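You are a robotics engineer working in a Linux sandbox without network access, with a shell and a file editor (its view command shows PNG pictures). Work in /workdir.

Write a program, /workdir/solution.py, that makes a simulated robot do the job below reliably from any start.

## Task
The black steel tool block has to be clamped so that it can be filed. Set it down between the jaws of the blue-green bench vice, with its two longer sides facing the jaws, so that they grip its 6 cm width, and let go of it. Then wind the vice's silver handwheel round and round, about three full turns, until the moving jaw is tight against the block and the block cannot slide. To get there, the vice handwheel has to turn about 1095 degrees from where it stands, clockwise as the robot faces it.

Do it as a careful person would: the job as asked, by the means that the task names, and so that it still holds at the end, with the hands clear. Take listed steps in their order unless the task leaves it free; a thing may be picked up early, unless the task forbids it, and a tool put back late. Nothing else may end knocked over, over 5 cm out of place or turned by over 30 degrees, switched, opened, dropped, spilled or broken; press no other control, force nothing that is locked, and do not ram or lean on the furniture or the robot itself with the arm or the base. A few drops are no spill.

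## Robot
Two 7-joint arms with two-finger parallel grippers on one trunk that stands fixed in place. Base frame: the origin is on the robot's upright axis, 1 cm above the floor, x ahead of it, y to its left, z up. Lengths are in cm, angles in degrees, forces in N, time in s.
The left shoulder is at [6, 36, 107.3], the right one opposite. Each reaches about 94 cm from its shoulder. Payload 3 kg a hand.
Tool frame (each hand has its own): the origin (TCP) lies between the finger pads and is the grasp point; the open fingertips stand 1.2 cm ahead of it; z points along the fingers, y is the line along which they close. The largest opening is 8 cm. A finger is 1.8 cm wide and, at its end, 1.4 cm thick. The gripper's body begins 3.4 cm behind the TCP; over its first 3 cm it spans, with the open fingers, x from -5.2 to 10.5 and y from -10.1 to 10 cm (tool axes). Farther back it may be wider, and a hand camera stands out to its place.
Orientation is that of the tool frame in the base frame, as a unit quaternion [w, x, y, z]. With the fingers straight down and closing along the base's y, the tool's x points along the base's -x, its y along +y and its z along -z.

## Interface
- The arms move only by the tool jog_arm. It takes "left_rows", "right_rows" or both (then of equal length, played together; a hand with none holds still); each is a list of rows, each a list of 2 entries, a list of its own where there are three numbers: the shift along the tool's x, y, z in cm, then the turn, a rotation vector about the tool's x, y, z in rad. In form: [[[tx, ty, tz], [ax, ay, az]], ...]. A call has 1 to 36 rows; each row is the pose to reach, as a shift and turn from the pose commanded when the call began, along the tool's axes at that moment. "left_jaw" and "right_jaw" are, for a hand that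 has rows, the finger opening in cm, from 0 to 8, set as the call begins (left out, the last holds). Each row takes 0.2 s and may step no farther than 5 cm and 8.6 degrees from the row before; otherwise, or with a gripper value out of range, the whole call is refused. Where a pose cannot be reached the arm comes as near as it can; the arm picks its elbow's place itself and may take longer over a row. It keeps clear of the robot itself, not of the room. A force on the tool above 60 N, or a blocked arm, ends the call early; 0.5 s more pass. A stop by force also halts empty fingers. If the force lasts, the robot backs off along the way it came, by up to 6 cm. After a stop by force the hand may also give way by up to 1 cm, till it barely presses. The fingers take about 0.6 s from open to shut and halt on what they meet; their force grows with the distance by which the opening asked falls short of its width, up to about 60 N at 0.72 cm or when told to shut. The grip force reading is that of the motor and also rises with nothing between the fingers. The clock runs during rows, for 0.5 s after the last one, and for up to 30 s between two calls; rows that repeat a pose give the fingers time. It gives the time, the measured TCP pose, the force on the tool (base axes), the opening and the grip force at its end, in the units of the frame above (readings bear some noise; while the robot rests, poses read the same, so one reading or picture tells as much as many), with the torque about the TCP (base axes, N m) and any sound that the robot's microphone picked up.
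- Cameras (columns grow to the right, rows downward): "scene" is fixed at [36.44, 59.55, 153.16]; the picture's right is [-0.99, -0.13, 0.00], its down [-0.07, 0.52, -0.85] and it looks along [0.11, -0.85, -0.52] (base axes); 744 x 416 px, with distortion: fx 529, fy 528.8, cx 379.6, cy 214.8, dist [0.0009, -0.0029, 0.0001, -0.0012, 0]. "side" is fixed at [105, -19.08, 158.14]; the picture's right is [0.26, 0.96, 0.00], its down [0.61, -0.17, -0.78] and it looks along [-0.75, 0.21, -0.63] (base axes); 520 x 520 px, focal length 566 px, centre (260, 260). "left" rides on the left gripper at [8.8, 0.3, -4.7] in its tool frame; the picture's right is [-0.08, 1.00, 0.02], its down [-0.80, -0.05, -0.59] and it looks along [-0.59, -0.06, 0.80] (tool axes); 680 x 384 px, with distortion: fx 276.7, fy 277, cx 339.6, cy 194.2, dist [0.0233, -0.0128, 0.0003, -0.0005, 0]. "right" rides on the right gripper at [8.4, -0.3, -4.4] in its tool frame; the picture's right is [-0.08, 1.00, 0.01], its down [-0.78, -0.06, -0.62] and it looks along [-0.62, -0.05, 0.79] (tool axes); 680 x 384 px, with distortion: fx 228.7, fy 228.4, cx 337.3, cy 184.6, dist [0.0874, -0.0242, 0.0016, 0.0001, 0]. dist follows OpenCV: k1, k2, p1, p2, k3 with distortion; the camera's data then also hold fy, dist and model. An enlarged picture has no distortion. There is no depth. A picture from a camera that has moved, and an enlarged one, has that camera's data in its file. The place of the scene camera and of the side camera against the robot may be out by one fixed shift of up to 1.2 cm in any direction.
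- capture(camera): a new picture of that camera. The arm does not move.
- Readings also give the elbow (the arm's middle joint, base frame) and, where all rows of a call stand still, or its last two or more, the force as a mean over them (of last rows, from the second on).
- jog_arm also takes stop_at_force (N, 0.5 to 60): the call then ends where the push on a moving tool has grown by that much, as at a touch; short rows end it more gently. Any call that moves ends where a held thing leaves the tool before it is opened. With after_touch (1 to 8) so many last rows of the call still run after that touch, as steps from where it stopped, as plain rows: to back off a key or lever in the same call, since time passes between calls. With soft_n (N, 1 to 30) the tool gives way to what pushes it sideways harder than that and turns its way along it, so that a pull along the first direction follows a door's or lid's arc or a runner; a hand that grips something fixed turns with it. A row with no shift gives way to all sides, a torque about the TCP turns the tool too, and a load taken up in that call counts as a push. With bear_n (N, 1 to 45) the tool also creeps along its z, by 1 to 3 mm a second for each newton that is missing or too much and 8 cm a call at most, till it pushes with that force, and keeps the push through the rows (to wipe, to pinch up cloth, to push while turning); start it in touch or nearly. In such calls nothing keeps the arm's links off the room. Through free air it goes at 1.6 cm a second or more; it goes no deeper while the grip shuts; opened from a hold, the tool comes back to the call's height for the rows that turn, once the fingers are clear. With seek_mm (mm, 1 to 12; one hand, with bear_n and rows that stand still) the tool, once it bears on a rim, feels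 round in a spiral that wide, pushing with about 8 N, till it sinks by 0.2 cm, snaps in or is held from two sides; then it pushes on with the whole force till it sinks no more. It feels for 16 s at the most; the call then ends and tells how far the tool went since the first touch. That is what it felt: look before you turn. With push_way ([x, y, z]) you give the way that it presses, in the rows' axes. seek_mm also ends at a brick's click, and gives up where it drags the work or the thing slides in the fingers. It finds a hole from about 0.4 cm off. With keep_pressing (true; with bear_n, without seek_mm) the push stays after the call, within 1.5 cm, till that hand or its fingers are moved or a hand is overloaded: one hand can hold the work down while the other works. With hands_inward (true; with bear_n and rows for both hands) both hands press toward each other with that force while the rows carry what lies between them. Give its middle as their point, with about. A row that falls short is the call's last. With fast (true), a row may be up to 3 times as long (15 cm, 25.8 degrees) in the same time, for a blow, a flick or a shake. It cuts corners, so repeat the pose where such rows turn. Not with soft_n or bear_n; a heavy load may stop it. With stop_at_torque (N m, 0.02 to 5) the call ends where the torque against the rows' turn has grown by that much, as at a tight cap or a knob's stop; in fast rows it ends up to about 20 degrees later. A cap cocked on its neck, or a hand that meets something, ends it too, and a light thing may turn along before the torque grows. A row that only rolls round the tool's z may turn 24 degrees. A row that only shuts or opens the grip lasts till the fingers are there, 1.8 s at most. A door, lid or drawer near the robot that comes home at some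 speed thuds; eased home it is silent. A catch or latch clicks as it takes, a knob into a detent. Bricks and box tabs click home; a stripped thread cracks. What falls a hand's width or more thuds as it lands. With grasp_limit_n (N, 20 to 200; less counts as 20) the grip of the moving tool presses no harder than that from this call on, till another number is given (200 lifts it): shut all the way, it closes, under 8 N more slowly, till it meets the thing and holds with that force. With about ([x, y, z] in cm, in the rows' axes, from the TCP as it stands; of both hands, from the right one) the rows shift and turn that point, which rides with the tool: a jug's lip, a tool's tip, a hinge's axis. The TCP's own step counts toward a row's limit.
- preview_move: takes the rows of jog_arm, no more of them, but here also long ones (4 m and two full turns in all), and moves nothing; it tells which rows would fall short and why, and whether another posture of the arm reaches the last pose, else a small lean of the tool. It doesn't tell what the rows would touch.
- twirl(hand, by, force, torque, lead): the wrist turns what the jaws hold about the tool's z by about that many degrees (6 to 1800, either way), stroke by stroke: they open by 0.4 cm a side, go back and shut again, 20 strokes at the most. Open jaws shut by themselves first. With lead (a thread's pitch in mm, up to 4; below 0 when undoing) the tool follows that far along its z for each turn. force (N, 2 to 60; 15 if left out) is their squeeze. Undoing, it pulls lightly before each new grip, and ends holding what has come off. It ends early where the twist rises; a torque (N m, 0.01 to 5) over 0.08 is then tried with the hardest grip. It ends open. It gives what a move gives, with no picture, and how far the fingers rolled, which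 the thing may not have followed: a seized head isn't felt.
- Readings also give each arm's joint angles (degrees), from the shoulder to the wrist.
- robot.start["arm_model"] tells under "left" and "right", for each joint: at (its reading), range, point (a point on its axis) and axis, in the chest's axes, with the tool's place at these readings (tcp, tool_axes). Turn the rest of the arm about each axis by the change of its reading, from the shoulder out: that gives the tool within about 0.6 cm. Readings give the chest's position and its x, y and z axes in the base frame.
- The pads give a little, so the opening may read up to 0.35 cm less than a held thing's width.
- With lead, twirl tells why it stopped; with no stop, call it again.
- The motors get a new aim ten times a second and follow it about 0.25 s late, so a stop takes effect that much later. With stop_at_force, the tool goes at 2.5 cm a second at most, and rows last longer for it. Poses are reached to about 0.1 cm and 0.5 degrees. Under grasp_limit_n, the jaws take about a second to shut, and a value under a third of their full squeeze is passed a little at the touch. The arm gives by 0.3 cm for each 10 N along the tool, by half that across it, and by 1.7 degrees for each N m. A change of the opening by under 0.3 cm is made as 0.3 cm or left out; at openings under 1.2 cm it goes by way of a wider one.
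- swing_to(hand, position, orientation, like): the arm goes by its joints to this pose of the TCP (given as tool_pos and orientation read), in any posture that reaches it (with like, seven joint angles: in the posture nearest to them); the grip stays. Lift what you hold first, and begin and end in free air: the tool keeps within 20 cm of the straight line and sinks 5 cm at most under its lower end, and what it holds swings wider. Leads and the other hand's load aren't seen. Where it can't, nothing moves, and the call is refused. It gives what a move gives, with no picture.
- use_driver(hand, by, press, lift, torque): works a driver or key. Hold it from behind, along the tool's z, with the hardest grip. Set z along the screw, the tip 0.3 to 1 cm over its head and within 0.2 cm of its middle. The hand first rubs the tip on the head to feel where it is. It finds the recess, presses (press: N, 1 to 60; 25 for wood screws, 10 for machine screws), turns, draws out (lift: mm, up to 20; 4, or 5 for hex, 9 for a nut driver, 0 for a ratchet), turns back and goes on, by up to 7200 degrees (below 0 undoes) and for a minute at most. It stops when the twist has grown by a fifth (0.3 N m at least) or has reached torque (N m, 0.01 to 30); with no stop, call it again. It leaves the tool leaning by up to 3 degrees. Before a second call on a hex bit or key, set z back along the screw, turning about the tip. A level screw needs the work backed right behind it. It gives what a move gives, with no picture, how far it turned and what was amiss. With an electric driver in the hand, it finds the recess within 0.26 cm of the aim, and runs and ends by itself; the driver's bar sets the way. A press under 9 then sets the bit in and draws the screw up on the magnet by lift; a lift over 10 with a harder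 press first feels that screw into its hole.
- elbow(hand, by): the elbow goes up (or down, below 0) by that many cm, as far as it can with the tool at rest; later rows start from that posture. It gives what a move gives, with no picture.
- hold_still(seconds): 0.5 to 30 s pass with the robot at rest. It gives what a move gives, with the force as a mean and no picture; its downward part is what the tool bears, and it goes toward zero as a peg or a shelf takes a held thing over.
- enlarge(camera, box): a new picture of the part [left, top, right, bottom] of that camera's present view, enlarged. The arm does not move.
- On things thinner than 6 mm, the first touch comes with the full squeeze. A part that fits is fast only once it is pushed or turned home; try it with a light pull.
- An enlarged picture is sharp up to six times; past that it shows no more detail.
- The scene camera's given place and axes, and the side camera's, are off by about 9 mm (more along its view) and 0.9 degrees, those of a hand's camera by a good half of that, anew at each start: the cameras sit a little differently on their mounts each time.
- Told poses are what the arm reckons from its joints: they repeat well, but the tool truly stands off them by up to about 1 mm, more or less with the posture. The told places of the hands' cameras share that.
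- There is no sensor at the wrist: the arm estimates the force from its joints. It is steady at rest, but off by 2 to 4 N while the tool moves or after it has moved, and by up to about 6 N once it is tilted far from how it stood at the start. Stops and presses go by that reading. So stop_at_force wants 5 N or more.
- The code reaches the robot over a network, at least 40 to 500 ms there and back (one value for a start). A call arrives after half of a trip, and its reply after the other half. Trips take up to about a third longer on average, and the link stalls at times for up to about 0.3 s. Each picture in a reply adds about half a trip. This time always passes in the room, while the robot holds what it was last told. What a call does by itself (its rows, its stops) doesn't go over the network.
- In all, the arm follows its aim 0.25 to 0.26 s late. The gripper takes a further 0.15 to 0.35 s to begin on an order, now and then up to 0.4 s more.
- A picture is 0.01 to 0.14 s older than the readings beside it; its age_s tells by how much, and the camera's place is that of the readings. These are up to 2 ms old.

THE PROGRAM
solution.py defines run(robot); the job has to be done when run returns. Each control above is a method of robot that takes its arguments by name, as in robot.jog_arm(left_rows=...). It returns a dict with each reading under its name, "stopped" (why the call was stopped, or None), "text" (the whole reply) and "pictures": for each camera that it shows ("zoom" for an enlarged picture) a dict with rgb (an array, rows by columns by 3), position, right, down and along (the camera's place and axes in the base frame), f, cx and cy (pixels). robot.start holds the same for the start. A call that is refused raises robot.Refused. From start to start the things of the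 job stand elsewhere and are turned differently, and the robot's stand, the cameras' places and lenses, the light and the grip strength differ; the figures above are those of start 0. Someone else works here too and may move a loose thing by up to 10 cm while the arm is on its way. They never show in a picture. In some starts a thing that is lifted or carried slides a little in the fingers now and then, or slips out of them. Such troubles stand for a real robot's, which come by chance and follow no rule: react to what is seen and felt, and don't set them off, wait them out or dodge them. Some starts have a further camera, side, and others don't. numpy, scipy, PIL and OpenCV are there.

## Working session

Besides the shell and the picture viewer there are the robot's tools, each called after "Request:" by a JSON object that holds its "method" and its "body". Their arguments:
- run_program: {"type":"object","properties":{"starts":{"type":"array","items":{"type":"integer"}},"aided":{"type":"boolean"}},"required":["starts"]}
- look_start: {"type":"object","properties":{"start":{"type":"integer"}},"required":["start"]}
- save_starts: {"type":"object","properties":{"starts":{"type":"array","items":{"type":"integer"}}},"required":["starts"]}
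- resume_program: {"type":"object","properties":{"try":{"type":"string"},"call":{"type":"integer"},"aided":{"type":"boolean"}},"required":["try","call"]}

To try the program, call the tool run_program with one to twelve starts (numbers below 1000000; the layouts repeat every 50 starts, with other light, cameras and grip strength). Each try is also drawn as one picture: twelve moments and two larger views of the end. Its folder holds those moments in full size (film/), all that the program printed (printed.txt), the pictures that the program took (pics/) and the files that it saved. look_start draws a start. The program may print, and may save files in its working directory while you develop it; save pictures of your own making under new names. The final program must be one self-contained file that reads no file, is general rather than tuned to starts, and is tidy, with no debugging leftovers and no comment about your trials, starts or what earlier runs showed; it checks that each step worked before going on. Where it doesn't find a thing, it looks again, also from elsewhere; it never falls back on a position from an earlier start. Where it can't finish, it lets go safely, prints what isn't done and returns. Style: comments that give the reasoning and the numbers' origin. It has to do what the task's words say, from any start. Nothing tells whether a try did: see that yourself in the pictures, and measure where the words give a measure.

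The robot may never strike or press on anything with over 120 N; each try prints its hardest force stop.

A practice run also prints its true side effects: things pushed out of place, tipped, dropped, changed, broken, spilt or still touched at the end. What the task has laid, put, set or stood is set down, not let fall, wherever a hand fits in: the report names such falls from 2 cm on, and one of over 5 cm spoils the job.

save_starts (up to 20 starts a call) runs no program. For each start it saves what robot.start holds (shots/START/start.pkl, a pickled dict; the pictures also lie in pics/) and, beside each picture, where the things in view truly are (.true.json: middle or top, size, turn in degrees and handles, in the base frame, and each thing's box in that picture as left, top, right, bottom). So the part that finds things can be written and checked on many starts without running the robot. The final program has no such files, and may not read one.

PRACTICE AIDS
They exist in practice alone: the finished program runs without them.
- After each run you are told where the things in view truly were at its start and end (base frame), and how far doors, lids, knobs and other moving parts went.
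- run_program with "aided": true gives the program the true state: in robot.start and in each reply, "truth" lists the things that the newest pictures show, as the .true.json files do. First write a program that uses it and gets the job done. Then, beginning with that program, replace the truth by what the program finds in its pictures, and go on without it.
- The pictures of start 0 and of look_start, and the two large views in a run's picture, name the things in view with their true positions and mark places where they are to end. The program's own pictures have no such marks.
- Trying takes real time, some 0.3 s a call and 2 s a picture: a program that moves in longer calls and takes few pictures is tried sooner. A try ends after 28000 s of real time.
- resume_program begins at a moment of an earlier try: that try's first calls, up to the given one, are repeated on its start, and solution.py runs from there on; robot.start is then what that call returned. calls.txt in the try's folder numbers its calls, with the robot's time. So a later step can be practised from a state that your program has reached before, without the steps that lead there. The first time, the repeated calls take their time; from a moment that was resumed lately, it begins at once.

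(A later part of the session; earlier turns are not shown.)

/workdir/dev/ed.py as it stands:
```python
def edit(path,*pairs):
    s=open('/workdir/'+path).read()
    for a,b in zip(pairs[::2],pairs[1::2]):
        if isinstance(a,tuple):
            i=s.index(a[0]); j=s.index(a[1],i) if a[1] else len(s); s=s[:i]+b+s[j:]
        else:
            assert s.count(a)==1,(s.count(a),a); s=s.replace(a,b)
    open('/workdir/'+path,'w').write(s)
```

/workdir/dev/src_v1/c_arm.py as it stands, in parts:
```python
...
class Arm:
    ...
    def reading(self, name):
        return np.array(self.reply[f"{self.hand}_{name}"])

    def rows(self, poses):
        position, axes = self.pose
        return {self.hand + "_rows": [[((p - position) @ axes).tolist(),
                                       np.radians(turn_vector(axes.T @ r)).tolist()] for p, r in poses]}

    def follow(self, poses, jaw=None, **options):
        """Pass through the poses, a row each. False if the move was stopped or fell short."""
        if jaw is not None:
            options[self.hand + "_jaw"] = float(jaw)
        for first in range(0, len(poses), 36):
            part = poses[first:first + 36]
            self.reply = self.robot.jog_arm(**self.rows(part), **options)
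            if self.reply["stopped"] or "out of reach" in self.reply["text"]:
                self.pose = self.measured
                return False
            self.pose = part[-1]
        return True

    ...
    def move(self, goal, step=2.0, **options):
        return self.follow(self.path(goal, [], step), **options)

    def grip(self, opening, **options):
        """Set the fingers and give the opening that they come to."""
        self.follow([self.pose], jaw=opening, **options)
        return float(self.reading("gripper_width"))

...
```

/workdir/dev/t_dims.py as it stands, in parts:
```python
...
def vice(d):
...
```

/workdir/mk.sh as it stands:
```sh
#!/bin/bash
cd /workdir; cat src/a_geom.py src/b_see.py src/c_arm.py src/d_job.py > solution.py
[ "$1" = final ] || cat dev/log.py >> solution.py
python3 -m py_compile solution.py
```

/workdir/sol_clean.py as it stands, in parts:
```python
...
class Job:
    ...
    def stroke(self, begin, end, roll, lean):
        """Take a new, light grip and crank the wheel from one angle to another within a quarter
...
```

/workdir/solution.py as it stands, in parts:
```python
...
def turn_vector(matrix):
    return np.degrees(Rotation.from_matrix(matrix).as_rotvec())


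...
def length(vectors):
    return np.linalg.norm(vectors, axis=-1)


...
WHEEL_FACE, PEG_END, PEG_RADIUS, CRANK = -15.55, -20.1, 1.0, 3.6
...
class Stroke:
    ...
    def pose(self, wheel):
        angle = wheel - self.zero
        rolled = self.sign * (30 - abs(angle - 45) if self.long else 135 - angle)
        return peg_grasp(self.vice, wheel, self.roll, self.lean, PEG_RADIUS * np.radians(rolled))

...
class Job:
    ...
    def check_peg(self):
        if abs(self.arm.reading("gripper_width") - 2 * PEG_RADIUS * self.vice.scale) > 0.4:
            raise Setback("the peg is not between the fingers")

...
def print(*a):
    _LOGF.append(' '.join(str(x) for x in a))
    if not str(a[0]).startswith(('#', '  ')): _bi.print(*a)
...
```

Request:
{"method": "run_program", "body": {"starts": [51,54,55,56,58,60,61,62,63,64,65,66]}}

```text
start 51: the program ran to its end; ended at 231 s after 126 calls; force stops 0; side effects: none; picture: runs/016_start51/film.png
truly, at the start (base frame, cm): tool block middle [54.0, -3.2, 80.6], turned 145.0 degrees; vice jaws top [62.5, -20.2, 83.0], turned -93.0 degrees; vice handwheel middle [48.5, -19.4, 85.0], turned to 0.0 degrees (shut 0.0, open 360.0); blast cabinet door middle [50.9, -64.1, 98.6], turned to 0.0 degrees (shut 0.0, open 110.0); vice jaw middle [57.2, -19.9, 84.6], slid to 0.0 (shut -1.4, open 2.3)
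truly, at the end (base frame, cm): tool block middle [63.3, -20.3, 85.8], turned 87.0 degrees; vice jaws top [62.5, -20.2, 83.0], turned -93.0 degrees; vice handwheel middle [48.5, -19.5, 84.9], turned to 1101.3 degrees (shut 0.0, open 360.0); vice jaw middle [58.9, -20.0, 84.6], slid to 1.69 (shut -1.4, open 2.3); wire brush middle [67.1, 1.3, 79.7], turned -110.0 degrees; oilstone middle [60.2, 6.9, 78.9], turned -89.0 degrees; blast cabinet door middle [50.9, -64.1, 98.6], turned to 0.0 degrees (shut 0.0, open 110.0); rusty hub middle [86.7, -14.2, 80.3], turned 179.0 degrees; rusty hub middle [88.0, -5.1, 80.3], turned 55.0 degrees; to blast tray middle [88.1, -5.1, 79.0], turned -97.0 degrees
truly, parts that move: vice handwheel turns from 0 (shut) to 360 (open) degrees: 0 at the start, 0 to 1101.3 on the way, 1101.3 at the end; blast cabinet door turns from 0 (shut) to 110 (open) degrees: 0 at the start, 0 to 0 on the way, 0 at the end; vice jaw slides from -14 (shut) to 23 (open) mm: 0 at the start, 0 to 16.9 on the way, 16.9 at the end; wire wheel brush turns from 0 (shut) to 360 (open) degrees: -0 at the start, -0 to -0 on the way, -0 at the end
The block is clamped in the vice.

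start 54: the program ran to its end; ended at 233 s after 125 calls; force stops 0; side effects: none; picture: runs/016_start54/film.png
truly, at the start (base frame, cm): tool block middle [60.5, -7.7, 92.0], turned 131.0 degrees; vice jaws top [68.8, -22.6, 94.7], turned -97.0 degrees; vice handwheel middle [53.1, -20.8, 96.8], turned to -0.0 degrees (shut 0.0, open 360.0); blast cabinet door middle [52.9, -71.1, 112.2], turned to 0.0 degrees (shut 0.0, open 110.0); vice jaw middle [62.8, -21.9, 96.4], slid to -0.0 (shut -1.6, open 2.6); oilstone middle [69.4, 2.0, 90.0], turned -131.0 degrees
truly, at the end (base frame, cm): tool block middle [69.7, -22.7, 97.8], turned 83.0 degrees; vice jaws top [68.8, -22.6, 94.7], turned -97.0 degrees; vice handwheel middle [53.1, -20.9, 96.8], turned to 1100.1 degrees (shut 0.0, open 360.0); vice jaw middle [64.7, -22.1, 96.4], slid to 1.9 (shut -1.6, open 2.6); blast cabinet door middle [52.9, -71.1, 112.2], turned to 0.0 degrees (shut 0.0, open 110.0); oilstone middle [69.4, 2.0, 90.0], turned -131.0 degrees; wire brush middle [86.2, 2.8, 91.0], turned -106.0 degrees
truly, parts that move: vice handwheel turns from 0 (shut) to 360 (open) degrees: -0 at the start, -0 to 1100.2 on the way, 1100.1 at the end; blast cabinet door turns from 0 (shut) to 110 (open) degrees: 0 at the start, 0 to 0 on the way, 0 at the end; vice jaw slides from -16 (shut) to 26 (open) mm: -0 at the start, -0 to 19 on the way, 19 at the end; finishing bench right drawer slides from 0 (shut) to 386 (open) mm: 0 at the start, 0 to 0 on the way, 0 at the end; wire wheel brush turns from 0 (shut) to 360 (open) degrees: 0 at the start, 0 to 0 on the way, 0 at the end
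The block is clamped in the vice.

start 55: the program ran to its end; ended at 216 s after 123 calls; force stops 0; side effects: none; picture: runs/016_start55/film.png
truly, at the start (base frame, cm): tool block middle [66.9, 11.5, 83.7], turned -111.0 degrees; vice jaws top [65.2, -13.2, 86.1], turned -91.0 degrees; vice handwheel middle [50.9, -13.0, 88.1], turned to -0.0 degrees (shut 0.0, open 360.0); oilstone middle [56.6, 11.1, 81.9], turned -96.0 degrees; vice jaw middle [59.8, -13.1, 87.7], slid to -0.0 (shut -1.4, open 2.4); wire wheel brush middle [82.9, 33.7, 95.9], turned to 0.0 degrees (shut 0.0, open 360.0); blast cabinet door middle [55.5, -58.5, 102.0], turned to 0.0 degrees (shut 0.0, open 110.0)
truly, at the end (base frame, cm): tool block middle [66.1, -13.2, 89.0], turned -91.0 degrees; vice jaws top [65.2, -13.2, 86.1], turned -91.0 degrees; vice handwheel middle [50.9, -13.1, 88.1], turned to 1098.5 degrees (shut 0.0, open 360.0); vice jaw middle [61.5, -13.1, 87.7], slid to 1.72 (shut -1.4, open 2.4); oilstone middle [56.6, 11.1, 81.9], turned -96.0 degrees; blast cabinet door middle [55.5, -58.5, 102.0], turned to 0.0 degrees (shut 0.0, open 110.0); wire brush middle [76.7, 14.0, 82.8], turned -77.0 degrees; rusty hub middle [89.8, -5.6, 83.4], turned -167.0 degrees; rusty hub middle [88.8, 3.7, 83.4], turned 69.0 degrees; to blast tray middle [89.0, 3.8, 82.1], turned -83.0 degrees; finishing bench right drawer middle [72.5, 4.6, 69.1], slid to 0.0 (shut 0.0, open 35.0)
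truly, parts that move: vice handwheel turns from 0 (shut) to 360 (open) degrees: -0 at the start, -0 to 1098.5 on the way, 1098.5 at the end; vice jaw slides from -14 (shut) to 24 (open) mm: -0 at the start, -0 to 17.2 on the way, 17.2 at the end; wire wheel brush turns from 0 (shut) to 360 (open) degrees: 0 at the start, 0 to 0 on the way, 0 at the end; blast cabinet door turns from 0 (shut) to 110 (open) degrees: 0 at the start, 0 to 0 on the way, 0 at the end; wire wheel motor switch turns from 0 (shut) to 90 (open) degrees: 0 at the start, 0 to 0 on the way, 0 at the end; finishing bench right drawer slides from 0 (shut) to 350 (open) mm: 0 at the start, 0 to 0 on the way, 0 at the end
The block is clamped in the vice.

start 56: the program ran to its end; ended at 244 s after 135 calls; force stops 0; side effects: none; picture: runs/016_start56/film.png
truly, at the start (base frame, cm): tool block middle [58.4, 3.3, 84.2], turned -30.0 degrees; vice jaws top [64.8, -15.6, 86.7], turned -92.0 degrees; vice handwheel middle [50.4, -15.0, 88.6], turned to 0.0 degrees (shut 0.0, open 360.0); blast cabinet door middle [53.5, -61.1, 102.7], turned to 0.0 degrees (shut 0.0, open 110.0); vice jaw middle [59.3, -15.4, 88.3], slid to 0.0 (shut -1.4, open 2.4)
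truly, at the end (base frame, cm): tool block middle [65.7, -15.7, 89.5], turned -92.0 degrees; vice jaws top [64.8, -15.6, 86.7], turned -92.0 degrees; vice handwheel middle [50.4, -15.1, 88.6], turned to 1101.0 degrees (shut 0.0, open 360.0); vice jaw middle [61.0, -15.5, 88.3], slid to 1.74 (shut -1.4, open 2.4); blast cabinet door middle [53.5, -61.1, 102.7], turned to 0.0 degrees (shut 0.0, open 110.0); wire brush middle [79.3, 11.0, 83.3], turned -89.0 degrees; rusty hub middle [89.7, -7.2, 83.9], turned -177.0 degrees; rusty hub middle [90.4, 2.3, 83.9], turned 59.0 degrees
truly, parts that move: vice handwheel turns from 0 (shut) to 360 (open) degrees: 0 at the start, -1.5 to 1101.1 on the way, 1101 at the end; blast cabinet door turns from 0 (shut) to 110 (open) degrees: 0 at the start, 0 to 0 on the way, 0 at the end; vice jaw slides from -14 (shut) to 24 (open) mm: 0 at the start, 0 to 17.4 on the way, 17.4 at the end; finishing bench right drawer slides from 0 (shut) to 353 (open) mm: 0 at the start, 0 to 0 on the way, 0 at the end; wire wheel brush turns from 0 (shut) to 360 (open) degrees: 0 at the start, 0 to 0 on the way, 0 at the end; wire wheel motor switch turns from 0 (shut) to 90 (open) degrees: 0 at the start, 0 to 0 on the way, 0 at the end
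Looking again, since the block is not where it was.
The block is clamped in the vice.

start 58: the program ran to its end; ended at 236 s after 132 calls; force stops 0; side effects: none; picture: runs/016_start58/film.png
truly, at the start (base frame, cm): tool block middle [64.6, 8.6, 91.8], turned -10.0 degrees; vice jaws top [66.8, -4.4, 94.5], turned -84.0 degrees; vice handwheel middle [51.0, -5.9, 96.7], turned to 0.0 degrees (shut 0.0, open 360.0); oilstone middle [57.0, 22.5, 89.8], turned -89.0 degrees; vice jaw middle [60.8, -5.0, 96.3], slid to 0.0 (shut -1.6, open 2.6); wire brush middle [70.5, 26.6, 90.8], turned -42.0 degrees
truly, at the end (base frame, cm): tool block middle [67.8, -4.3, 97.7], turned -84.0 degrees; vice jaws top [66.8, -4.4, 94.5], turned -84.0 degrees; vice handwheel middle [51.0, -6.1, 96.7], turned to 1099.0 degrees (shut 0.0, open 360.0); vice jaw middle [62.7, -4.8, 96.3], slid to 1.91 (shut -1.6, open 2.6); oilstone middle [57.0, 22.5, 89.8], turned -89.0 degrees; wire brush middle [70.5, 26.6, 90.8], turned -42.0 degrees
truly, parts that move: vice handwheel turns from 0 (shut) to 360 (open) degrees: 0 at the start, -0.5 to 1099 on the way, 1099 at the end; vice jaw slides from -16 (shut) to 26 (open) mm: 0 at the start, 0 to 19.1 on the way, 19.1 at the end; finishing bench right drawer slides from 0 (shut) to 388 (open) mm: 0 at the start, 0 to 0 on the way, 0 at the end; wire wheel brush turns from 0 (shut) to 360 (open) degrees: 0 at the start, 0 to 0 on the way, 0 at the end
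Looking again, since the block is not where it was.
The block is clamped in the vice.

start 60: the program ran to its end; ended at 222 s after 135 calls; force stops 0; side effects: none; picture: runs/016_start60/film.png
truly, at the start (base frame, cm): tool block middle [65.4, -1.3, 82.7], turned -23.0 degrees; vice jaws top [67.9, -16.6, 85.2], turned -94.0 degrees; vice handwheel middle [53.7, -15.6, 87.1], turned to 0.0 degrees (shut 0.0, open 360.0); blast cabinet door middle [55.7, -61.0, 101.0], turned to 0.0 degrees (shut 0.0, open 110.0); vice jaw middle [62.5, -16.2, 86.7], slid to 0.0 (shut -1.4, open 2.3)
truly, at the end (base frame, cm): tool block middle [68.8, -16.6, 88.0], turned -94.0 degrees; vice jaws top [67.9, -16.6, 85.2], turned -94.0 degrees; vice handwheel middle [53.7, -15.7, 87.1], turned to 1100.9 degrees (shut 0.0, open 360.0); vice jaw middle [64.2, -16.3, 86.7], slid to 1.72 (shut -1.4, open 2.3); wire brush middle [75.4, 4.5, 81.8], turned -65.0 degrees; oilstone middle [63.4, 11.8, 80.9], turned -65.0 degrees; blast cabinet door middle [55.7, -61.0, 101.0], turned to 0.0 degrees (shut 0.0, open 110.0); rusty hub middle [92.7, -6.3, 82.4], turned -168.0 degrees
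truly, parts that move: vice handwheel turns from 0 (shut) to 360 (open) degrees: 0 at the start, 0 to 1101 on the way, 1100.9 at the end; blast cabinet door turns from 0 (shut) to 110 (open) degrees: 0 at the start, 0 to 0 on the way, 0 at the end; vice jaw slides from -14 (shut) to 23 (open) mm: 0 at the start, 0 to 17.2 on the way, 17.2 at the end; finishing bench right drawer slides from 0 (shut) to 348 (open) mm: 0 at the start, 0 to 0 on the way, 0 at the end; wire wheel brush turns from 0 (shut) to 360 (open) degrees: 0 at the start, 0 to 0 on the way, 0 at the end
Looking again, since the block is not where it was.
The block is clamped in the vice.

start 61: the program ran to its end; ended at 111 s after 250 calls; force stops 0; side effects: none; picture: runs/016_start61/film.png
truly, at the start (base frame, cm): tool block middle [57.7, 6.2, 94.7], turned -160.0 degrees; vice jaws top [69.6, -11.5, 97.5], turned -88.0 degrees; vice handwheel middle [53.4, -12.0, 99.7], turned to -0.0 degrees (shut 0.0, open 360.0); blast cabinet door middle [60.5, -63.3, 115.5], turned to 0.0 degrees (shut 0.0, open 110.0)
truly, at the end (base frame, cm): tool block middle [69.7, -11.5, 100.7], turned -88.0 degrees; vice jaws top [69.6, -11.5, 97.5], turned -88.0 degrees; vice handwheel middle [53.4, -12.0, 99.7], turned to -0.0 degrees (shut 0.0, open 360.0); vice jaw middle [63.4, -11.7, 99.3], slid to -0.0 (shut -1.6, open 2.7); wire brush middle [78.1, 18.9, 93.7], turned -92.0 degrees; rusty hub middle [96.8, -2.7, 94.4], turned -163.0 degrees; rusty hub middle [95.1, 7.8, 94.4], turned 73.0 degrees; to blast tray middle [95.3, 7.8, 92.9], turned -79.0 degrees; rusty hub middle [93.1, 18.3, 94.4], turned -168.0 degrees
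truly, parts that move: vice handwheel turns from 0 (shut) to 360 (open) degrees: -0 at the start, -0 to -0 on the way, -0 at the end; blast cabinet door turns from 0 (shut) to 110 (open) degrees: 0 at the start, 0 to 0 on the way, 0 at the end; vice jaw slides from -16 (shut) to 27 (open) mm: -0 at the start, -0 to -0 on the way, -0 at the end; wire wheel brush turns from 0 (shut) to 360 (open) degrees: 0 at the start, 0 to 0 on the way, 0 at the end
Looking again, since the block is not where it was.
Looking again, since the right arm did not get through (stopped in row 3 (right hand): the held thing left the tool; the commanded pose is now the measured one).
Looking again, since the right arm has no clear way to [ 38. -45. 127.].
Looking again, since the right arm has no clear way to [ 38. -45. 127.].
Looking again, since the right arm has no clear way to [ 38. -45. 127.].
Looking again, since the right arm has no clear way to [ 38. -45. 127.].
Looking again, since the right arm has no clear way to [ 38. -45. 127.].
Looking again, since the right arm has no clear way to [ 38. -45. 127.].
Looking again, since the right arm has no clear way to [ 38. -45. 127.].
Looking again, since the right arm has no clear way to [ 38. -45. 127.].
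Not done: clamping the block, because there were too many setbacks.

start 62: the program ran to its end; ended at 261 s after 124 calls; force stops 0; side effects: none; picture: runs/016_start62/film.png
truly, at the start (base frame, cm): tool block middle [69.1, 11.3, 93.1], turned 0.0 degrees; vice jaws top [66.9, -13.1, 95.8], turned -93.0 degrees; vice handwheel middle [50.8, -12.3, 98.0], turned to 0.0 degrees (shut 0.0, open 360.0); vice jaw middle [60.8, -12.8, 97.6], slid to 0.0 (shut -1.6, open 2.6); blast cabinet door middle [53.7, -63.7, 113.7], turned to 0.0 degrees (shut 0.0, open 110.0)
truly, at the end (base frame, cm): tool block middle [67.9, -13.0, 99.0], turned -93.0 degrees; vice jaws top [66.9, -13.1, 95.8], turned -93.0 degrees; vice handwheel middle [50.8, -12.4, 98.0], turned to 1095.8 degrees (shut 0.0, open 360.0); vice jaw middle [62.7, -12.9, 97.6], slid to 1.94 (shut -1.6, open 2.6); blast cabinet door middle [53.7, -63.7, 113.7], turned to 0.0 degrees (shut 0.0, open 110.0); wire brush middle [83.4, 11.0, 92.0], turned -87.0 degrees
truly, parts that move: vice handwheel turns from 0 (shut) to 360 (open) degrees: 0 at the start, -0.4 to 1096 on the way, 1095.8 at the end; vice jaw slides from -16 (shut) to 26 (open) mm: 0 at the start, 0 to 19.4 on the way, 19.4 at the end; blast cabinet door turns from 0 (shut) to 110 (open) degrees: 0 at the start, 0 to 0 on the way, 0 at the end; wire wheel brush turns from 0 (shut) to 360 (open) degrees: 0 at the start, 0 to 0 on the way, 0 at the end; wire wheel motor switch turns from 0 (shut) to 90 (open) degrees: -0 at the start, -0 to -0 on the way, -0 at the end
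The block is clamped in the vice.

start 63: the program ran to its end; ended at 248 s after 140 calls; force stops 0; side effects: none; picture: runs/016_start63/film.png
truly, at the start (base frame, cm): tool block middle [65.6, 15.5, 90.3], turned -1.0 degrees; vice jaws top [66.7, -6.7, 92.9], turned -86.0 degrees; vice handwheel middle [51.1, -7.9, 95.1], turned to -0.0 degrees (shut 0.0, open 360.0); blast cabinet door middle [60.3, -56.9, 110.3], turned to 0.0 degrees (shut 0.0, open 110.0); vice jaw middle [60.7, -7.2, 94.7], slid to -0.0 (shut -1.5, open 2.6)
truly, at the end (base frame, cm): tool block middle [67.6, -6.6, 96.0], turned -86.0 degrees; vice jaws top [66.7, -6.7, 92.9], turned -86.0 degrees; vice handwheel middle [51.1, -8.0, 95.0], turned to 1099.8 degrees (shut 0.0, open 360.0); vice jaw middle [62.6, -7.0, 94.7], slid to 1.88 (shut -1.5, open 2.6); blast cabinet door middle [60.3, -56.9, 110.3], turned to 0.0 degrees (shut 0.0, open 110.0); wire brush middle [76.6, 23.4, 89.2], turned -94.0 degrees; rusty hub middle [90.3, 8.0, 89.9], turned -178.0 degrees
truly, parts that move: vice handwheel turns from 0 (shut) to 360 (open) degrees: -0 at the start, -0 to 1099.8 on the way, 1099.8 at the end; blast cabinet door turns from 0 (shut) to 110 (open) degrees: 0 at the start, 0 to 0 on the way, 0 at the end; vice jaw slides from -15 (shut) to 26 (open) mm: -0 at the start, -0 to 18.8 on the way, 18.8 at the end; wire wheel brush turns from 0 (shut) to 360 (open) degrees: 0 at the start, 0 to 0 on the way, 0 at the end; wire wheel motor switch turns from 0 (shut) to 90 (open) degrees: 0 at the start, 0 to 0 on the way, 0 at the end; finishing bench right drawer slides from 0 (shut) to 382 (open) mm: 0 at the start, 0 to 0 on the way, 0 at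 the end
Looking again, since the left arm did not get through (stopped in row 4 (left hand): the held thing left the tool; the commanded pose is now the measured one).
The block is clamped in the vice.

start 64: the program ran to its end; ended at 217 s after 123 calls; force stops 0; side effects: none; picture: runs/016_start64/film.png
truly, at the start (base frame, cm): tool block middle [70.4, 14.7, 85.0], turned 153.0 degrees; vice jaws top [74.3, -8.1, 87.5], turned -84.0 degrees; vice handwheel middle [59.7, -9.8, 89.5], turned to -0.0 degrees (shut 0.0, open 360.0); blast cabinet door middle [70.2, -55.6, 103.9], turned to 0.0 degrees (shut 0.0, open 110.0); oilstone middle [62.1, 24.2, 83.1], turned -82.0 degrees; vice jaw middle [68.8, -8.8, 89.1], slid to -0.0 (shut -1.5, open 2.4); burred hub middle [61.1, 40.9, 84.6], turned 122.0 degrees; wire wheel brush middle [86.5, 42.0, 97.6], turned to 0.0 degrees (shut 0.0, open 360.0)
truly, at the end (base frame, cm): tool block middle [75.2, -8.0, 90.4], turned 96.0 degrees; vice jaws top [74.3, -8.1, 87.5], turned -84.0 degrees; vice handwheel middle [59.7, -9.9, 89.5], turned to 1100.9 degrees (shut 0.0, open 360.0); vice jaw middle [70.5, -8.6, 89.1], slid to 1.78 (shut -1.5, open 2.4); blast cabinet door middle [70.2, -55.6, 103.9], turned to 0.0 degrees (shut 0.0, open 110.0); oilstone middle [62.1, 24.2, 83.1], turned -82.0 degrees; wire brush middle [81.1, 22.8, 84.0], turned -103.0 degrees; rusty hub middle [98.1, 4.3, 84.6], turned -168.0 degrees
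truly, parts that move: vice handwheel turns from 0 (shut) to 360 (open) degrees: -0 at the start, -0 to 1100.9 on the way, 1100.9 at the end; blast cabinet door turns from 0 (shut) to 110 (open) degrees: 0 at the start, 0 to 0 on the way, 0 at the end; vice jaw slides from -15 (shut) to 24 (open) mm: -0 at the start, -0 to 17.8 on the way, 17.8 at the end; wire wheel brush turns from 0 (shut) to 360 (open) degrees: 0 at the start, 0 to 0 on the way, 0 at the end; finishing bench right drawer slides from 0 (shut) to 360 (open) mm: 0 at the start, 0 to 0 on the way, 0 at the end
The block is clamped in the vice.

start 65: the program ran to its end; ended at 244 s after 121 calls; force stops 0; side effects: none; picture: runs/016_start65/film.png
truly, at the start (base frame, cm): tool block middle [62.6, 12.0, 82.3], turned 94.0 degrees; vice jaws top [69.7, -0.5, 84.8], turned -83.0 degrees; vice handwheel middle [55.5, -2.3, 86.7], turned to -0.0 degrees (shut 0.0, open 360.0); blast cabinet door middle [66.1, -46.9, 100.7], turned to 0.0 degrees (shut 0.0, open 110.0); oilstone middle [59.7, 32.5, 80.5], turned -52.0 degrees; wire brush middle [71.8, 23.8, 81.4], turned -74.0 degrees; vice jaw middle [64.3, -1.2, 86.4], slid to -0.0 (shut -1.4, open 2.4); wire wheel brush middle [81.1, 48.3, 94.6], turned to 0.0 degrees (shut 0.0, open 360.0); rusty hub middle [90.9, 23.0, 82.0], turned 66.0 degrees
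truly, at the end (base frame, cm): tool block middle [70.6, -0.3, 87.6], turned 97.0 degrees; vice jaws top [69.7, -0.5, 84.8], turned -83.0 degrees; vice handwheel middle [55.5, -2.4, 86.7], turned to 1100.9 degrees (shut 0.0, open 360.0); vice jaw middle [66.0, -1.0, 86.4], slid to 1.73 (shut -1.4, open 2.4); wire brush middle [71.8, 23.8, 81.4], turned -74.0 degrees; blast cabinet door middle [66.1, -46.9, 100.7], turned to 0.0 degrees (shut 0.0, open 110.0); rusty hub middle [91.3, 13.6, 82.0], turned -170.0 degrees; oilstone middle [59.7, 32.5, 80.5], turned -52.0 degrees; finishing bench right drawer middle [74.6, 18.1, 67.7], slid to 0.0 (shut 0.0, open 35.1); rusty hub middle [90.9, 23.0, 82.0], turned 66.0 degrees
truly, parts that move: vice handwheel turns from 0 (shut) to 360 (open) degrees: -0 at the start, -0 to 1100.9 on the way, 1100.9 at the end; blast cabinet door turns from 0 (shut) to 110 (open) degrees: 0 at the start, 0 to 0 on the way, 0 at the end; vice jaw slides from -14 (shut) to 24 (open) mm: -0 at the start, -0 to 17.3 on the way, 17.3 at the end; wire wheel brush turns from 0 (shut) to 360 (open) degrees: 0 at the start, 0 to 0 on the way, 0 at the end; finishing bench right drawer slides from 0 (shut) to 351 (open) mm: 0 at the start, 0 to 0 on the way, 0 at the end
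The block is clamped in the vice.

start 66: the program ran to its end; ended at 274 s after 164 calls; force stops 0; side effects: none; picture: runs/016_start66/film.png
truly, at the start (base frame, cm): tool block middle [75.2, 7.3, 89.3], turned -69.0 degrees; vice jaws top [73.2, -12.7, 92.0], turned -89.0 degrees; vice handwheel middle [57.7, -12.9, 94.1], turned to -0.0 degrees (shut 0.0, open 360.0); blast cabinet door middle [64.1, -62.3, 109.3], turned to 0.0 degrees (shut 0.0, open 110.0); oilstone middle [62.5, 13.2, 87.4], turned -79.0 degrees
truly, at the end (base frame, cm): tool block middle [74.2, -12.7, 95.0], turned -89.0 degrees; vice jaws top [73.2, -12.7, 92.0], turned -89.0 degrees; vice handwheel middle [57.7, -13.1, 94.1], turned to 1099.6 degrees (shut 0.0, open 360.0); vice jaw middle [69.2, -12.7, 93.7], slid to 1.88 (shut -1.5, open 2.6); oilstone middle [62.5, 13.2, 87.4], turned -79.0 degrees; blast cabinet door middle [64.1, -62.3, 109.3], turned to 0.0 degrees (shut 0.0, open 110.0); wire brush middle [86.0, 15.0, 88.3], turned -92.0 degrees
truly, parts that move: vice handwheel turns from 0 (shut) to 360 (open) degrees: -0 at the start, -1.7 to 1099.7 on the way, 1099.6 at the end; blast cabinet door turns from 0 (shut) to 110 (open) degrees: 0 at the start, 0 to 0 on the way, 0 at the end; vice jaw slides from -15 (shut) to 26 (open) mm: -0 at the start, -0 to 18.8 on the way, 18.8 at the end; finishing bench right drawer slides from 0 (shut) to 381 (open) mm: 0 at the start, 0 to 0 on the way, 0 at the end; wire wheel brush turns from 0 (shut) to 360 (open) degrees: 0 at the start, 0 to 0 on the way, 0 at the end; wire wheel motor switch turns from 0 (shut) to 90 (open) degrees: -0 at the start, -0 to -0 on the way, -0 at the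 end
Looking again, since the block is not where it was.
Looking again, since the peg is not between the fingers.
The block is clamped in the vice.
```

```bash
cd /workdir && grep -v "fit_vice\|spot_block" runs/016_start61/log.txt | cut -c1-300 | sed -n 18,66p
```

```text
#18 t36.6 move<let_go r n6 p[57.75, 6.24, 110.82] F[1.5, 1.3, 0.2] w6.21/0.1 q[25, 21, 17, 85, -7, 75, 1]
Looking again, since the block is not where it was.
    plan_carry ['right', 5, -12, True]
#24 t40.9 travel<pick_up r n9 p[65.84, 11.18, 106.88] F[0.7, 1.2, -0.2] w8.0/0.0 q[20, 39, 24, 68, -6, 68, -47]
    fit_block [[[65.79, 11.11, 91.47], 'yaw-160.2 tilt0.1'], 0.9]
#26 t44.2 move<pick_up r n4 p[65.83, 11.15, 100.88] F[-0.7, 0.6, -0.4] w6.21/0.0 q[20, 40, 24, 74, -7, 60, -47]
    fit_block [[[65.8, 11.12, 91.52], 'yaw-160.3 tilt0.0'], 0.83]
#28 t46.6 move<pick_up r n8 p[65.78, 11.14, 96.97] F[-0.3, 1.0, -0.6] w6.21/0.2 q[20, 42, 23, 77, -7, 56, -47]
    fit_block [[[65.79, 11.14, 91.54], 'yaw-160.4 tilt0.0'], 0.78]
#30 t48.6 grip<pick_up r n1 p[65.8, 11.14, 96.95] F[0.4, 1.9, -0.7] w3.54/37.0 q[20, 42, 23, 77, -7, 56, -47]
#31 t50.8 move<carry r n8 p[65.84, 11.17, 107.64] F[-0.3, 1.2, -11.6] w3.54/36.8 q[20, 38, 24, 67, -6, 69, -47]
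#33 t52.2 travel<carry r n10 p[66.69, 8.34, 107.62] F[-0.1, 0.3, 0.1] w0.0/26.0 q[16, 40, 27, 65, -6, 74, -68] heard: thud stopped in row 3 (right hand): the held thing left the tool; the commanded pose is now the measured one
#34 t53.6 grip<let_go r n1 p[66.7, 8.33, 107.59] F[0.1, 0.7, 0.0] w6.15/0.1 q[16, 40, 27, 65, -6, 74, -68]
#35 t54.6 move<let_go r n2 p[66.69, 8.31, 110.79] F[1.1, 1.2, -0.6] w6.15/0.1 q[17, 40, 28, 60, -6, 78, -67]
Looking again, since the right arm did not get through (stopped in row 3 (right hand): the held thing left the tool; the commanded pose is now the measured one).
    plan_carry ['right', 6, 0, True]
#41 t58.3 travel<pick_up r n7 p[66.3, 10.02, 106.65] F[0.2, -0.5, -0.2] w8.0/0.2 q[23, 46, 27, 53, -20, 84, -96]
    fit_block [[[66.1, 10.06, 91.48], 'yaw-150.9 tilt0.0'], 0.87]
#43 t61.5 move<pick_up r n3 p[66.14, 10.01, 100.76] F[-0.4, 0.0, -0.6] w6.21/0.1 q[21, 46, 27, 63, -20, 75, -96]
    fit_block [[[66.11, 10.06, 91.51], 'yaw-150.9 tilt0.0'], 0.84]
#45 t63.9 move<pick_up r n8 p[66.1, 10.03, 96.81] F[0.5, 0.6, 0.3] w6.21/0.0 q[21, 48, 26, 66, -21, 70, -95]
    fit_block [[[66.11, 10.06, 91.52], 'yaw-150.7 tilt0.1'], 0.84]
#47 t65.6 grip<pick_up r n1 p[66.08, 10.02, 96.78] F[-0.5, -0.3, -1.0] w3.54/36.8 q[21, 48, 26, 66, -21, 70, -95]
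#48 t67.8 move<carry r n8 p[66.12, 10.09, 107.4] F[0.5, 0.0, -12.0] w3.54/37.2 q[24, 46, 27, 52, -19, 85, -97]
#50 t70.4 travel<carry r n9 p[69.4, 0.21, 107.46] F[-0.2, 0.9, -10.9] w3.54/37.7 q[7, 40, 36, 67, -22, 80, -163]
#52 t72.5 travel<carry r n7 p[69.67, -11.55, 107.48] F[0.4, 1.1, -10.7] w3.54/37.6 q[-8, 28, 37, 84, -18, 73, -173]
    fit_block [[[69.63, -11.55, 102.2], 'yaw-89.1 tilt0.4'], 0.88]
#54 t73.6 move<carry r n1 p[69.58, -11.52, 107.46] F[0.6, 0.2, -11.4] w3.54/36.5 q[-8, 28, 37, 86, -18, 72, -173]
#55 t76.0 move<carry r n9 p[69.62, -11.58, 103.46] F[0.4, 0.0, -10.3] w3.54/37.3 q[-8, 29, 36, 89, -19, 67, -172]
#56 t78.6 move<carry r n12 p[69.68, -11.53, 102.75] F[0.3, 0.9, -7.6] w3.54/37.0 q[-8, 30, 36, 89, -19, 66, -172] stopped in row 10 (right hand): the force on the tool changed by as much as was asked; the commanded pose now lies on the row's line, as far along as the tool got
#57 t79.8 grip<let_go r n1 p[69.63, -11.62, 102.79] F[-1.1, -0.2, -0.2] w6.15/0.1 q[-8, 30, 36, 90, -19, 66, -172]
#58 t81.5 move<let_go r n5 p[69.52, -11.53, 110.77] F[0.2, 0.2, -1.4] w6.15/0.0 q[-8, 27, 38, 82, -17, 76, -174]
    plan_winding [['left', 0, 45], ['left', 30, 45], ['right', -30, 45], ['left', 0, 60]]
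#59 preview can_follow<travel<park<take_over right hand would fall short: row 11, 12, 13, 14, 15, 16, 17, 18 (row 11: joint 2, 7 at its end (1 is at the shoulder); short by 1.3 cm and 4.0 degrees; another posture of the arm reaches the last pose)
#60 preview can_follow<travel<park<take_over right hand would fall short: row 11, 12, 13, 14, 15, 16, 17, 18 (row 11: joint 2, 7 at its end (1 is at the shoulder); short by 1.5 cm and 4.0 degrees; another posture of the arm reaches the last pose)
#61 preview can_follow<travel<park<take_over right hand would fall short: row 13, 14, 15, 16, 17, 18 (row 13: joint 2, 3, 7 at its end (1 is at the shoulder); short by 1.6 cm and 4.0 degrees; another posture of the arm reaches the last pose)
#62 preview can_follow<travel<park<take_over right hand would fall short: row 11, 12, 13, 14, 15, 16, 17, 18 (row 11: joint 2, 7 at its end (1 is at the shoulder); short by 3.0 cm and 9.0 degrees; another posture of the arm reaches the last pose)
#63 preview can_follow<travel<park<take_over right hand would fall short: row 12, 13, 14, 15, 16, 17, 18 (row 12: joint 2, 7 at its end (1 is at the shoulder); short by 2.8 cm and 8.0 degrees; another posture of the arm reaches the last pose)
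#64 preview can_follow<travel<park<take_over right hand would fall short: row 11, 12, 13, 14, 15, 16, 17, 18 (row 11: joint 2, 7 at its end (1 is at the shoulder); short by 1.9 cm and 6.0 degrees; another posture of the arm reaches the last pose)
#65 preview can_follow<travel<park<take_over right hand would fall short: row 12, 13, 14, 15, 16, 17, 18 (row 12: joint 2, 3, 7 at its end (1 is at the shoulder); short by 3.0 cm and 8.0 degrees; another posture of the arm reaches the last pose)
#66 preview can_follow<travel<park<take_over right hand would fall short: row 24, 25, 26, 27, 28 (row 24: joint 2, 7 at its end (1 is at the shoulder); short by 0.5 cm and 86.0 degrees; another posture of the arm reaches the last pose)
#67 preview can_follow<travel<park<take_over right hand would fall short: row 12, 13, 14, 15, 16, 17, 18 (row 12: joint 2, 7 at its end (1 is at the shoulder); short by 0.9 cm and 2.0 degrees; another posture of the arm reaches the last pose)
#68 preview can_follow<travel<park<take_over right hand would fall short: row 24, 25, 26, 27, 28 (row 24: joint 2, 7 at its end (1 is at the shoulder); short by 0.5 cm and 75.0 degrees; another posture of the arm reaches the last pose)
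#69 preview can_follow<travel<park<take_over right hand would fall short: row 14, 15, 16, 17, 18 (row 14: joint 2, 3, 7 at its end (1 is at the shoulder); short by 2.6 cm and 6.0 degrees; another posture of the arm reaches the last pose)
#70 preview can_follow<travel<park<take_over right hand would fall short: row 24, 25, 26, 27, 28 (row 24: joint 2, 7 at its end (1 is at the shoulder); short by 0.5 cm and 86.0 degrees; another posture of the arm reaches the last pose)
#71 preview can_follow<travel<park<take_over right hand would fall short: row 12, 13, 14, 15, 16, 17, 18 (row 12: joint 2, 7 at its end (1 is at the shoulder); short by 1.1 cm and 3.0 degrees; another posture of the arm reaches the last pose)
#72 preview can_follow<travel<park<take_over right hand would fall short: row 13, 14, 15, 16, 17, 18 (row 13: joint 3, 7 at its end (1 is at the shoulder); short by 1.9 cm and 5.0 degrees; another posture of the arm reaches the last pose)
#73 preview can_follow<travel<park<take_over right hand would fall short: row 24, 25, 26, 27, 28 (row 24: joint 2, 7 at its end (1 is at the shoulder); short by 0.6 cm and 91.0 degrees; another posture of the arm reaches the last pose)
#74 preview can_follow<travel<park<take_over right hand would fall short: row 12, 13, 14, 15, 16, 17, 18 (row 12: joint 2, 7 at its end (1 is at the shoulder); short by 3.3 cm and 8.0 degrees; another posture of the arm reaches the last pose)
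```

```bash
cd /workdir && grep -B9 -A4 "since the peg" runs/016_start66/log.txt | cut -c1-260; echo; grep -B5 -A4 "Looking" runs/016_start63/log.txt | cut -c1-240; echo; grep "press_on" runs/016_start62/log.txt | cut -c1-120
```

```text
#69 t128.5 sweep<crank l n18 p[54.37, -9.62, 95.18] F[2.2, -5.3, -8.1] w2.04/19.2 q[63, 22, -18, 115, -68, 28, 106]
    sweep [285.63, np.True_]
#70 t129.8 grip_peg<crank l n1 p[54.48, -9.45, 95.06] F[-0.2, 0.4, 2.1] w3.25/0.1 q[63, 22, -18, 115, -68, 28, 106]
#71 t130.6 move<grip_peg<crank l n1 p[54.4, -9.29, 94.0] F[-0.1, 0.4, 1.3] w3.25/0.0 q[63, 23, -19, 116, -69, 27, 108]
#72 t132.0 grip<grip_peg<crank l n1 p[54.38, -9.59, 93.96] F[4.2, -8.6, 1.6] w1.96/18.4 q[63, 23, -19, 115, -69, 27, 108]
#73 t133.8 sweep<crank l n10 p[54.34, -10.54, 94.6] F[6.3, -9.4, -9.6] w0.95/7.3 q[63, 24, -17, 114, -66, 29, 105] stopped in row 6 (left hand): the force on the tool changed by as much as was asked; the commanded pose now lies on the row's line, as far along 
#74 t134.7 move<leave_wheel l n1 p[54.26, -10.52, 94.48] F[2.4, -4.9, -8.6] w0.0/24.6 q[63, 24, -17, 114, -65, 29, 104]
#75 t136.3 grip<leave_wheel l n1 p[54.27, -10.51, 94.49] F[0.1, 1.0, 1.9] w4.51/0.2 q[63, 24, -17, 114, -65, 30, 104]
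#76 t138.7 move<leave_wheel l n9 p[54.31, -10.31, 103.26] F[0.4, 1.0, 1.0] w4.51/0.0 q[62, 15, -15, 114, -58, 35, 93]
Looking again, since the peg is not between the fingers.
    plan_winding [['left', 30, 45], ['right', -30, 45], ['left', 0, 60], ['left', 0, 30]]
#78 t140.8 travel<park<take_over r n4 p[37.84, -44.46, 127.31] F[0.4, 2.4, 1.2] w6.02/0.0 q[-4, -40, -7, 125, -5, 94, 5]
#80 t145.2 travel<look_at<survey l n18 p[64.33, -8.49, 111.6] F[-0.2, 1.1, 1.0] w8.01/0.1 q[32, 37, 8, 59, -5, 84, -46]
    fit_vice [73.263, -12.667, 86.194, 0.986, 1.026, -0.367, -0.033]

#19 t38.5 grip<pick_up l n1 p[65.75, 15.7, 92.39] F[1.5, 1.3, 0.5] w3.43/42.2 q[20, 24, -1, 108, 1, 48, 40]
#20 t40.6 move<carry l n7 p[65.75, 15.74, 102.7] F[0.9, 0.1, -10.3] w3.43/41.6 q[20, 16, -1, 103, 0, 60, 40]
#22 t42.0 travel<carry l n12 p[65.8, 12.4, 102.72] F[0.4, -0.8, 1.6] w0.96/0.0 q[19, 19, 2, 100, -1, 61, 18] heard: thud stopped in row 4 (left hand): the held thing left the tool; the commanded pose is now the measured one
#23 t43.3 grip<let_go l n1 p[65.79, 12.41, 102.71] F[-0.4, 0.4, 2.1] w5.98/0.1 q[19, 19, 2, 100, -1, 61, 18]
#24 t44.4 move<let_go l n2 p[65.77, 12.4, 105.82] F[0.7, -0.6, 1.4] w5.98/0.1 q[19, 17, 3, 98, -1, 65, 18]
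Looking again, since the left arm did not get through (stopped in row 4 (left hand): the held thing left the tool; the commanded pose is now the measured one).
    spot_block [[[[65.55, 13.82, 87.3], 'yaw-12.0 tilt0.0'], 1.27], [[[65.7, 13.35, 87.3], 'yaw156.0 tilt0.0'], 0.74], [[[65.96, 12.45, 87.3], 'yaw140.0 tilt0.0'], 0.66], [[[64.66, 10.01, 87.3], 'yaw92.0 tilt0.0'], 0.66]]
    plan_carry ['left', 0, 0, True]
#30 t48.1 travel<pick_up l n3 p[65.49, 13.81, 102.41] F[0.5, 0.5, -0.2] w7.97/0.0 q[20, 17, 1, 103, 0, 60, 31]
    fit_block [[[65.66, 13.79, 87.3], 'yaw-13.8 tilt0.0'], 0.84]

#98 t224.7 move<press_on l n1 p[47.4, -11.32, 100.95] F[-5.1, 3.4, -0.1] w2.07/19.7 q[48, 10, 6, 122, -69, 36, 104]
#99 t225.8 move<press_on l n1 p[47.39, -11.4, 100.99] F[-3.3, 5.7, -3.8] w2.07/19.5 q[48, 11, 6, 122, -68, 37, 104]
#100 t226.8 move<press_on l n1 p[47.4, -11.53, 101.06] F[-1.3, 8.8, -6.3] w2.09/20.2 q[48, 11, 6, 121, -68, 37, 103]
#101 t227.9 move<press_on l n1 p[47.39, -11.75, 101.15] F[0.0, 10.9, -5.1] w2.11/21.0 q[48, 11, 6, 121, -68, 38, 103]
#102 t229.0 move<press_on l n1 p[47.36, -12.09, 101.23] F[1.0, 9.6, -7.2] w2.12/21.7 q[48, 11, 6, 120, -67, 38, 102]
#103 t230.1 move<press_on l n1 p[47.39, -12.24, 101.28] F[0.7, 13.5, -6.5] w2.12/22.0 q[48, 11, 6, 120, -67, 38, 102]
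#104 t231.1 move<press_on l n1 p[47.37, -12.45, 101.31] F[-0.9, 16.2, -5.6] w2.11/21.5 q[48, 12, 6, 120, -67, 38, 102]
#105 t232.4 move<press_on l n1 p[47.36, -12.6, 101.32] F[-3.6, 21.3, -4.7] w2.11/21.6 q[48, 12, 6, 120, -67, 38, 102]
#106 t233.6 move<press_on l n1 p[47.36, -12.7, 101.35] F[-2.2, 24.3, -5.9] w2.11/20.9 q[48, 12, 7, 119, -67, 39, 102]
#107 t234.7 move<press_on l n1 p[47.33, -12.81, 101.35] F[-1.3, 30.5, -2.4] w2.11/21.3 q[48, 12, 7, 119, -67, 39, 102]
#108 t235.7 move<press_on l n1 p[47.36, -12.89, 101.37] F[-1.2, 34.4, -2.4] w2.11/20.6 q[48, 12, 7, 119, -66, 39, 102]
#109 t236.8 move<press_on l n1 p[47.34, -13.02, 101.36] F[-1.4, 38.8, -1.4] w2.11/21.9 q[48, 12, 7, 118, -66, 40, 102]
#110 t237.8 move<press_on l n1 p[47.34, -13.08, 101.36] F[-0.5, 40.3, -1.5] w2.12/21.4 q[48, 13, 7, 118, -66, 40, 102]
#111 t238.9 move<press_on l n1 p[47.34, -13.1, 101.37] F[-0.8, 41.1, -1.3] w2.12/21.0 q[48, 13, 7, 118, -66, 40, 102]
#112 t240.0 move<press_on l n1 p[47.34, -13.18, 101.37] F[-1.5, 43.9, -1.2] w2.12/22.2 q[48, 13, 7, 118, -66, 40, 102]
    press_on [1097.02, np.False_]
```

```bash
cd /workdir && python3 - <<'EOF'
exec(open('dev/ed.py').read())
edit('src/c_arm.py',
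('    def rows(self, poses):', '    def follow('),
'''    def rows(self, poses):
        position, axes = self.pose
        rows, last = [], np.zeros(3)
        for goal, goal_axes in poses:
            vector = turn_vector(axes.T @ goal_axes)
            if length(vector - last) > 180:  # past half a turn, keep counting the same way round
                vector *= 1 - 360 / length(vector)
            rows.append([((goal - position) @ axes).tolist(), np.radians(vector).tolist()])
            last = vector
        return {self.hand + "_rows": rows}

''')
EOF
cat > dev/exp_regrip.py <<'EOF'

def _W(job):
    T = {t['name']: t for t in job.robot._r.capture(camera=job.arm.hand).get('truth', [])}
    return T.get('vice handwheel', {}).get('now', np.nan)
def _grip_peg(self, stroke, force):
    arm = self.arm
    a = _W(self); F0 = arm.reading('force') @ self.vice.axes
    arm.follow([arm.measured], jaw=2 * PEG_RADIUS * self.vice.scale + 1.2)
    b = _W(self)
    arm.move(stroke.pose(stroke.begin))
    idle = arm.reading("force")
    arm.grip(0, grasp_limit_n=float(force))
    c = _W(self)
    print(f"  RG est {stroke.begin:.0f} ({(stroke.begin - stroke.roll) % 360:.0f}) true-est: end {a - stroke.begin:.1f} open {b - stroke.begin:.1f} grip {c - stroke.begin:.1f} Fend {np.round(F0 - idle @ self.vice.axes)} Fgrip {np.round((arm.reading('force') - idle) @ self.vice.axes)} w {arm.reading('gripper_width')}")
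    self.check_peg()
    return idle
Job.grip_peg = _grip_peg
EOF
./mk.sh; cat dev/exp_regrip.py >> solution.py
```

```text
(no output)
```

Request:
{"method": "run_program", "body": {"starts": [66,36,61], "aided": true}}

```text
start 66: the program ran to its end; ended at 264 s after 197 calls; force stops 0; side effects: none; picture: runs/017_start66/film.png
truly, at the start (base frame, cm): tool block middle [75.2, 7.3, 89.3], turned -69.0 degrees; vice jaws top [73.2, -12.7, 92.0], turned -89.0 degrees; vice handwheel middle [57.7, -12.9, 94.1], turned to -0.0 degrees (shut 0.0, open 360.0); blast cabinet door middle [64.1, -62.3, 109.3], turned to 0.0 degrees (shut 0.0, open 110.0); oilstone middle [62.5, 13.2, 87.4], turned -79.0 degrees
truly, at the end (base frame, cm): tool block middle [74.2, -12.7, 95.0], turned -89.0 degrees; vice jaws top [73.2, -12.7, 92.0], turned -89.0 degrees; vice handwheel middle [57.7, -13.1, 94.1], turned to 1099.5 degrees (shut 0.0, open 360.0); vice jaw middle [69.2, -12.7, 93.7], slid to 1.88 (shut -1.5, open 2.6); oilstone middle [62.5, 13.2, 87.4], turned -79.0 degrees; wire brush middle [86.0, 15.0, 88.3], turned -92.0 degrees
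truly, parts that move: vice handwheel turns from 0 (shut) to 360 (open) degrees: -0 at the start, -2.2 to 1099.7 on the way, 1099.5 at the end; blast cabinet door turns from 0 (shut) to 110 (open) degrees: 0 at the start, 0 to 0 on the way, 0 at the end; vice jaw slides from -15 (shut) to 26 (open) mm: -0 at the start, -0 to 18.8 on the way, 18.8 at the end; finishing bench right drawer slides from 0 (shut) to 381 (open) mm: 0 at the start, 0 to 0 on the way, 0 at the end; wire wheel brush turns from 0 (shut) to 360 (open) degrees: 0 at the start, 0 to 0 on the way, 0 at the end
Looking again, since the peg is not between the fingers.
The block is clamped in the vice.

start 36: the program ran to its end; ended at 219 s after 163 calls; force stops 0; side effects: none; picture: runs/017_start36/film.png
truly, at the start (base frame, cm): tool block middle [58.3, 2.1, 84.5], turned 26.0 degrees; vice jaws top [67.8, -8.0, 87.0], turned -89.0 degrees; vice handwheel middle [53.2, -8.2, 89.0], turned to 0.0 degrees (shut 0.0, open 360.0); blast cabinet door middle [59.1, -54.6, 103.3], turned to 0.0 degrees (shut 0.0, open 110.0); vice jaw middle [62.2, -8.1, 88.6], slid to 0.0 (shut -1.4, open 2.4); oilstone middle [64.6, 28.6, 82.7], turned -99.0 degrees; wire wheel brush middle [84.7, 40.4, 97.0], turned to 0.0 degrees (shut 0.0, open 360.0); wire brush middle [79.0, 22.1, 83.5], turned -126.0 degrees
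truly, at the end (base frame, cm): tool block middle [68.7, -8.0, 89.9], turned 91.0 degrees; vice jaws top [67.8, -8.0, 87.0], turned -89.0 degrees; vice handwheel middle [53.2, -8.4, 89.0], turned to 1100.9 degrees (shut 0.0, open 360.0); vice jaw middle [64.0, -8.1, 88.6], slid to 1.77 (shut -1.4, open 2.4); rusty hub middle [90.0, 0.8, 84.2], turned -179.0 degrees; wire brush middle [79.0, 22.1, 83.5], turned -126.0 degrees; blast cabinet door middle [59.1, -54.6, 103.3], turned to 0.0 degrees (shut 0.0, open 110.0); rusty hub middle [91.1, 10.4, 84.2], turned 57.0 degrees; to blast tray middle [91.3, 10.4, 82.8], turned -95.0 degrees; finishing bench right drawer middle [74.8, 10.4, 69.5], slid to 0.0 (shut 0.0, open 35.8); oilstone middle [64.6, 28.6, 82.7], turned -99.0 degrees
truly, parts that move: vice handwheel turns from 0 (shut) to 360 (open) degrees: 0 at the start, -0.3 to 1100.9 on the way, 1100.9 at the end; blast cabinet door turns from 0 (shut) to 110 (open) degrees: 0 at the start, 0 to 0 on the way, 0 at the end; vice jaw slides from -14 (shut) to 24 (open) mm: 0 at the start, 0 to 17.7 on the way, 17.7 at the end; wire wheel brush turns from 0 (shut) to 360 (open) degrees: 0 at the start, 0 to 0 on the way, 0 at the end; finishing bench right drawer slides from 0 (shut) to 358 (open) mm: 0 at the start, 0 to 0 on the way, 0 at the end
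The block is clamped in the vice.

start 61: the program ran to its end; ended at 287 s after 209 calls; force stops 0; side effects: none; picture: runs/017_start61/film.png
truly, at the start (base frame, cm): tool block middle [57.7, 6.2, 94.7], turned -160.0 degrees; vice jaws top [69.6, -11.5, 97.5], turned -88.0 degrees; vice handwheel middle [53.4, -12.0, 99.7], turned to -0.0 degrees (shut 0.0, open 360.0); blast cabinet door middle [60.5, -63.3, 115.5], turned to 0.0 degrees (shut 0.0, open 110.0)
truly, at the end (base frame, cm): tool block middle [70.6, -11.5, 100.7], turned -88.0 degrees; vice jaws top [69.6, -11.5, 97.5], turned -88.0 degrees; vice handwheel middle [53.4, -12.1, 99.7], turned to 1098.8 degrees (shut 0.0, open 360.0); vice jaw middle [65.4, -11.7, 99.3], slid to 1.95 (shut -1.6, open 2.7); blast cabinet door middle [60.5, -63.3, 115.5], turned to 0.0 degrees (shut 0.0, open 110.0); wire brush middle [78.1, 18.9, 93.7], turned -92.0 degrees
truly, parts that move: vice handwheel turns from 0 (shut) to 360 (open) degrees: -0 at the start, -0 to 1098.8 on the way, 1098.8 at the end; blast cabinet door turns from 0 (shut) to 110 (open) degrees: 0 at the start, 0 to 0 on the way, 0 at the end; vice jaw slides from -16 (shut) to 27 (open) mm: -0 at the start, -0 to 19.5 on the way, 19.5 at the end; finishing bench right drawer slides from 0 (shut) to 397 (open) mm: 0 at the start, 0 to 0 on the way, 0 at the end
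Looking again, since the right arm did not get through (stopped in row 10 (right hand): the held thing left the tool; the commanded pose is now the measured one).
Looking again, since the block is not between the fingers.
The block is clamped in the vice.
```

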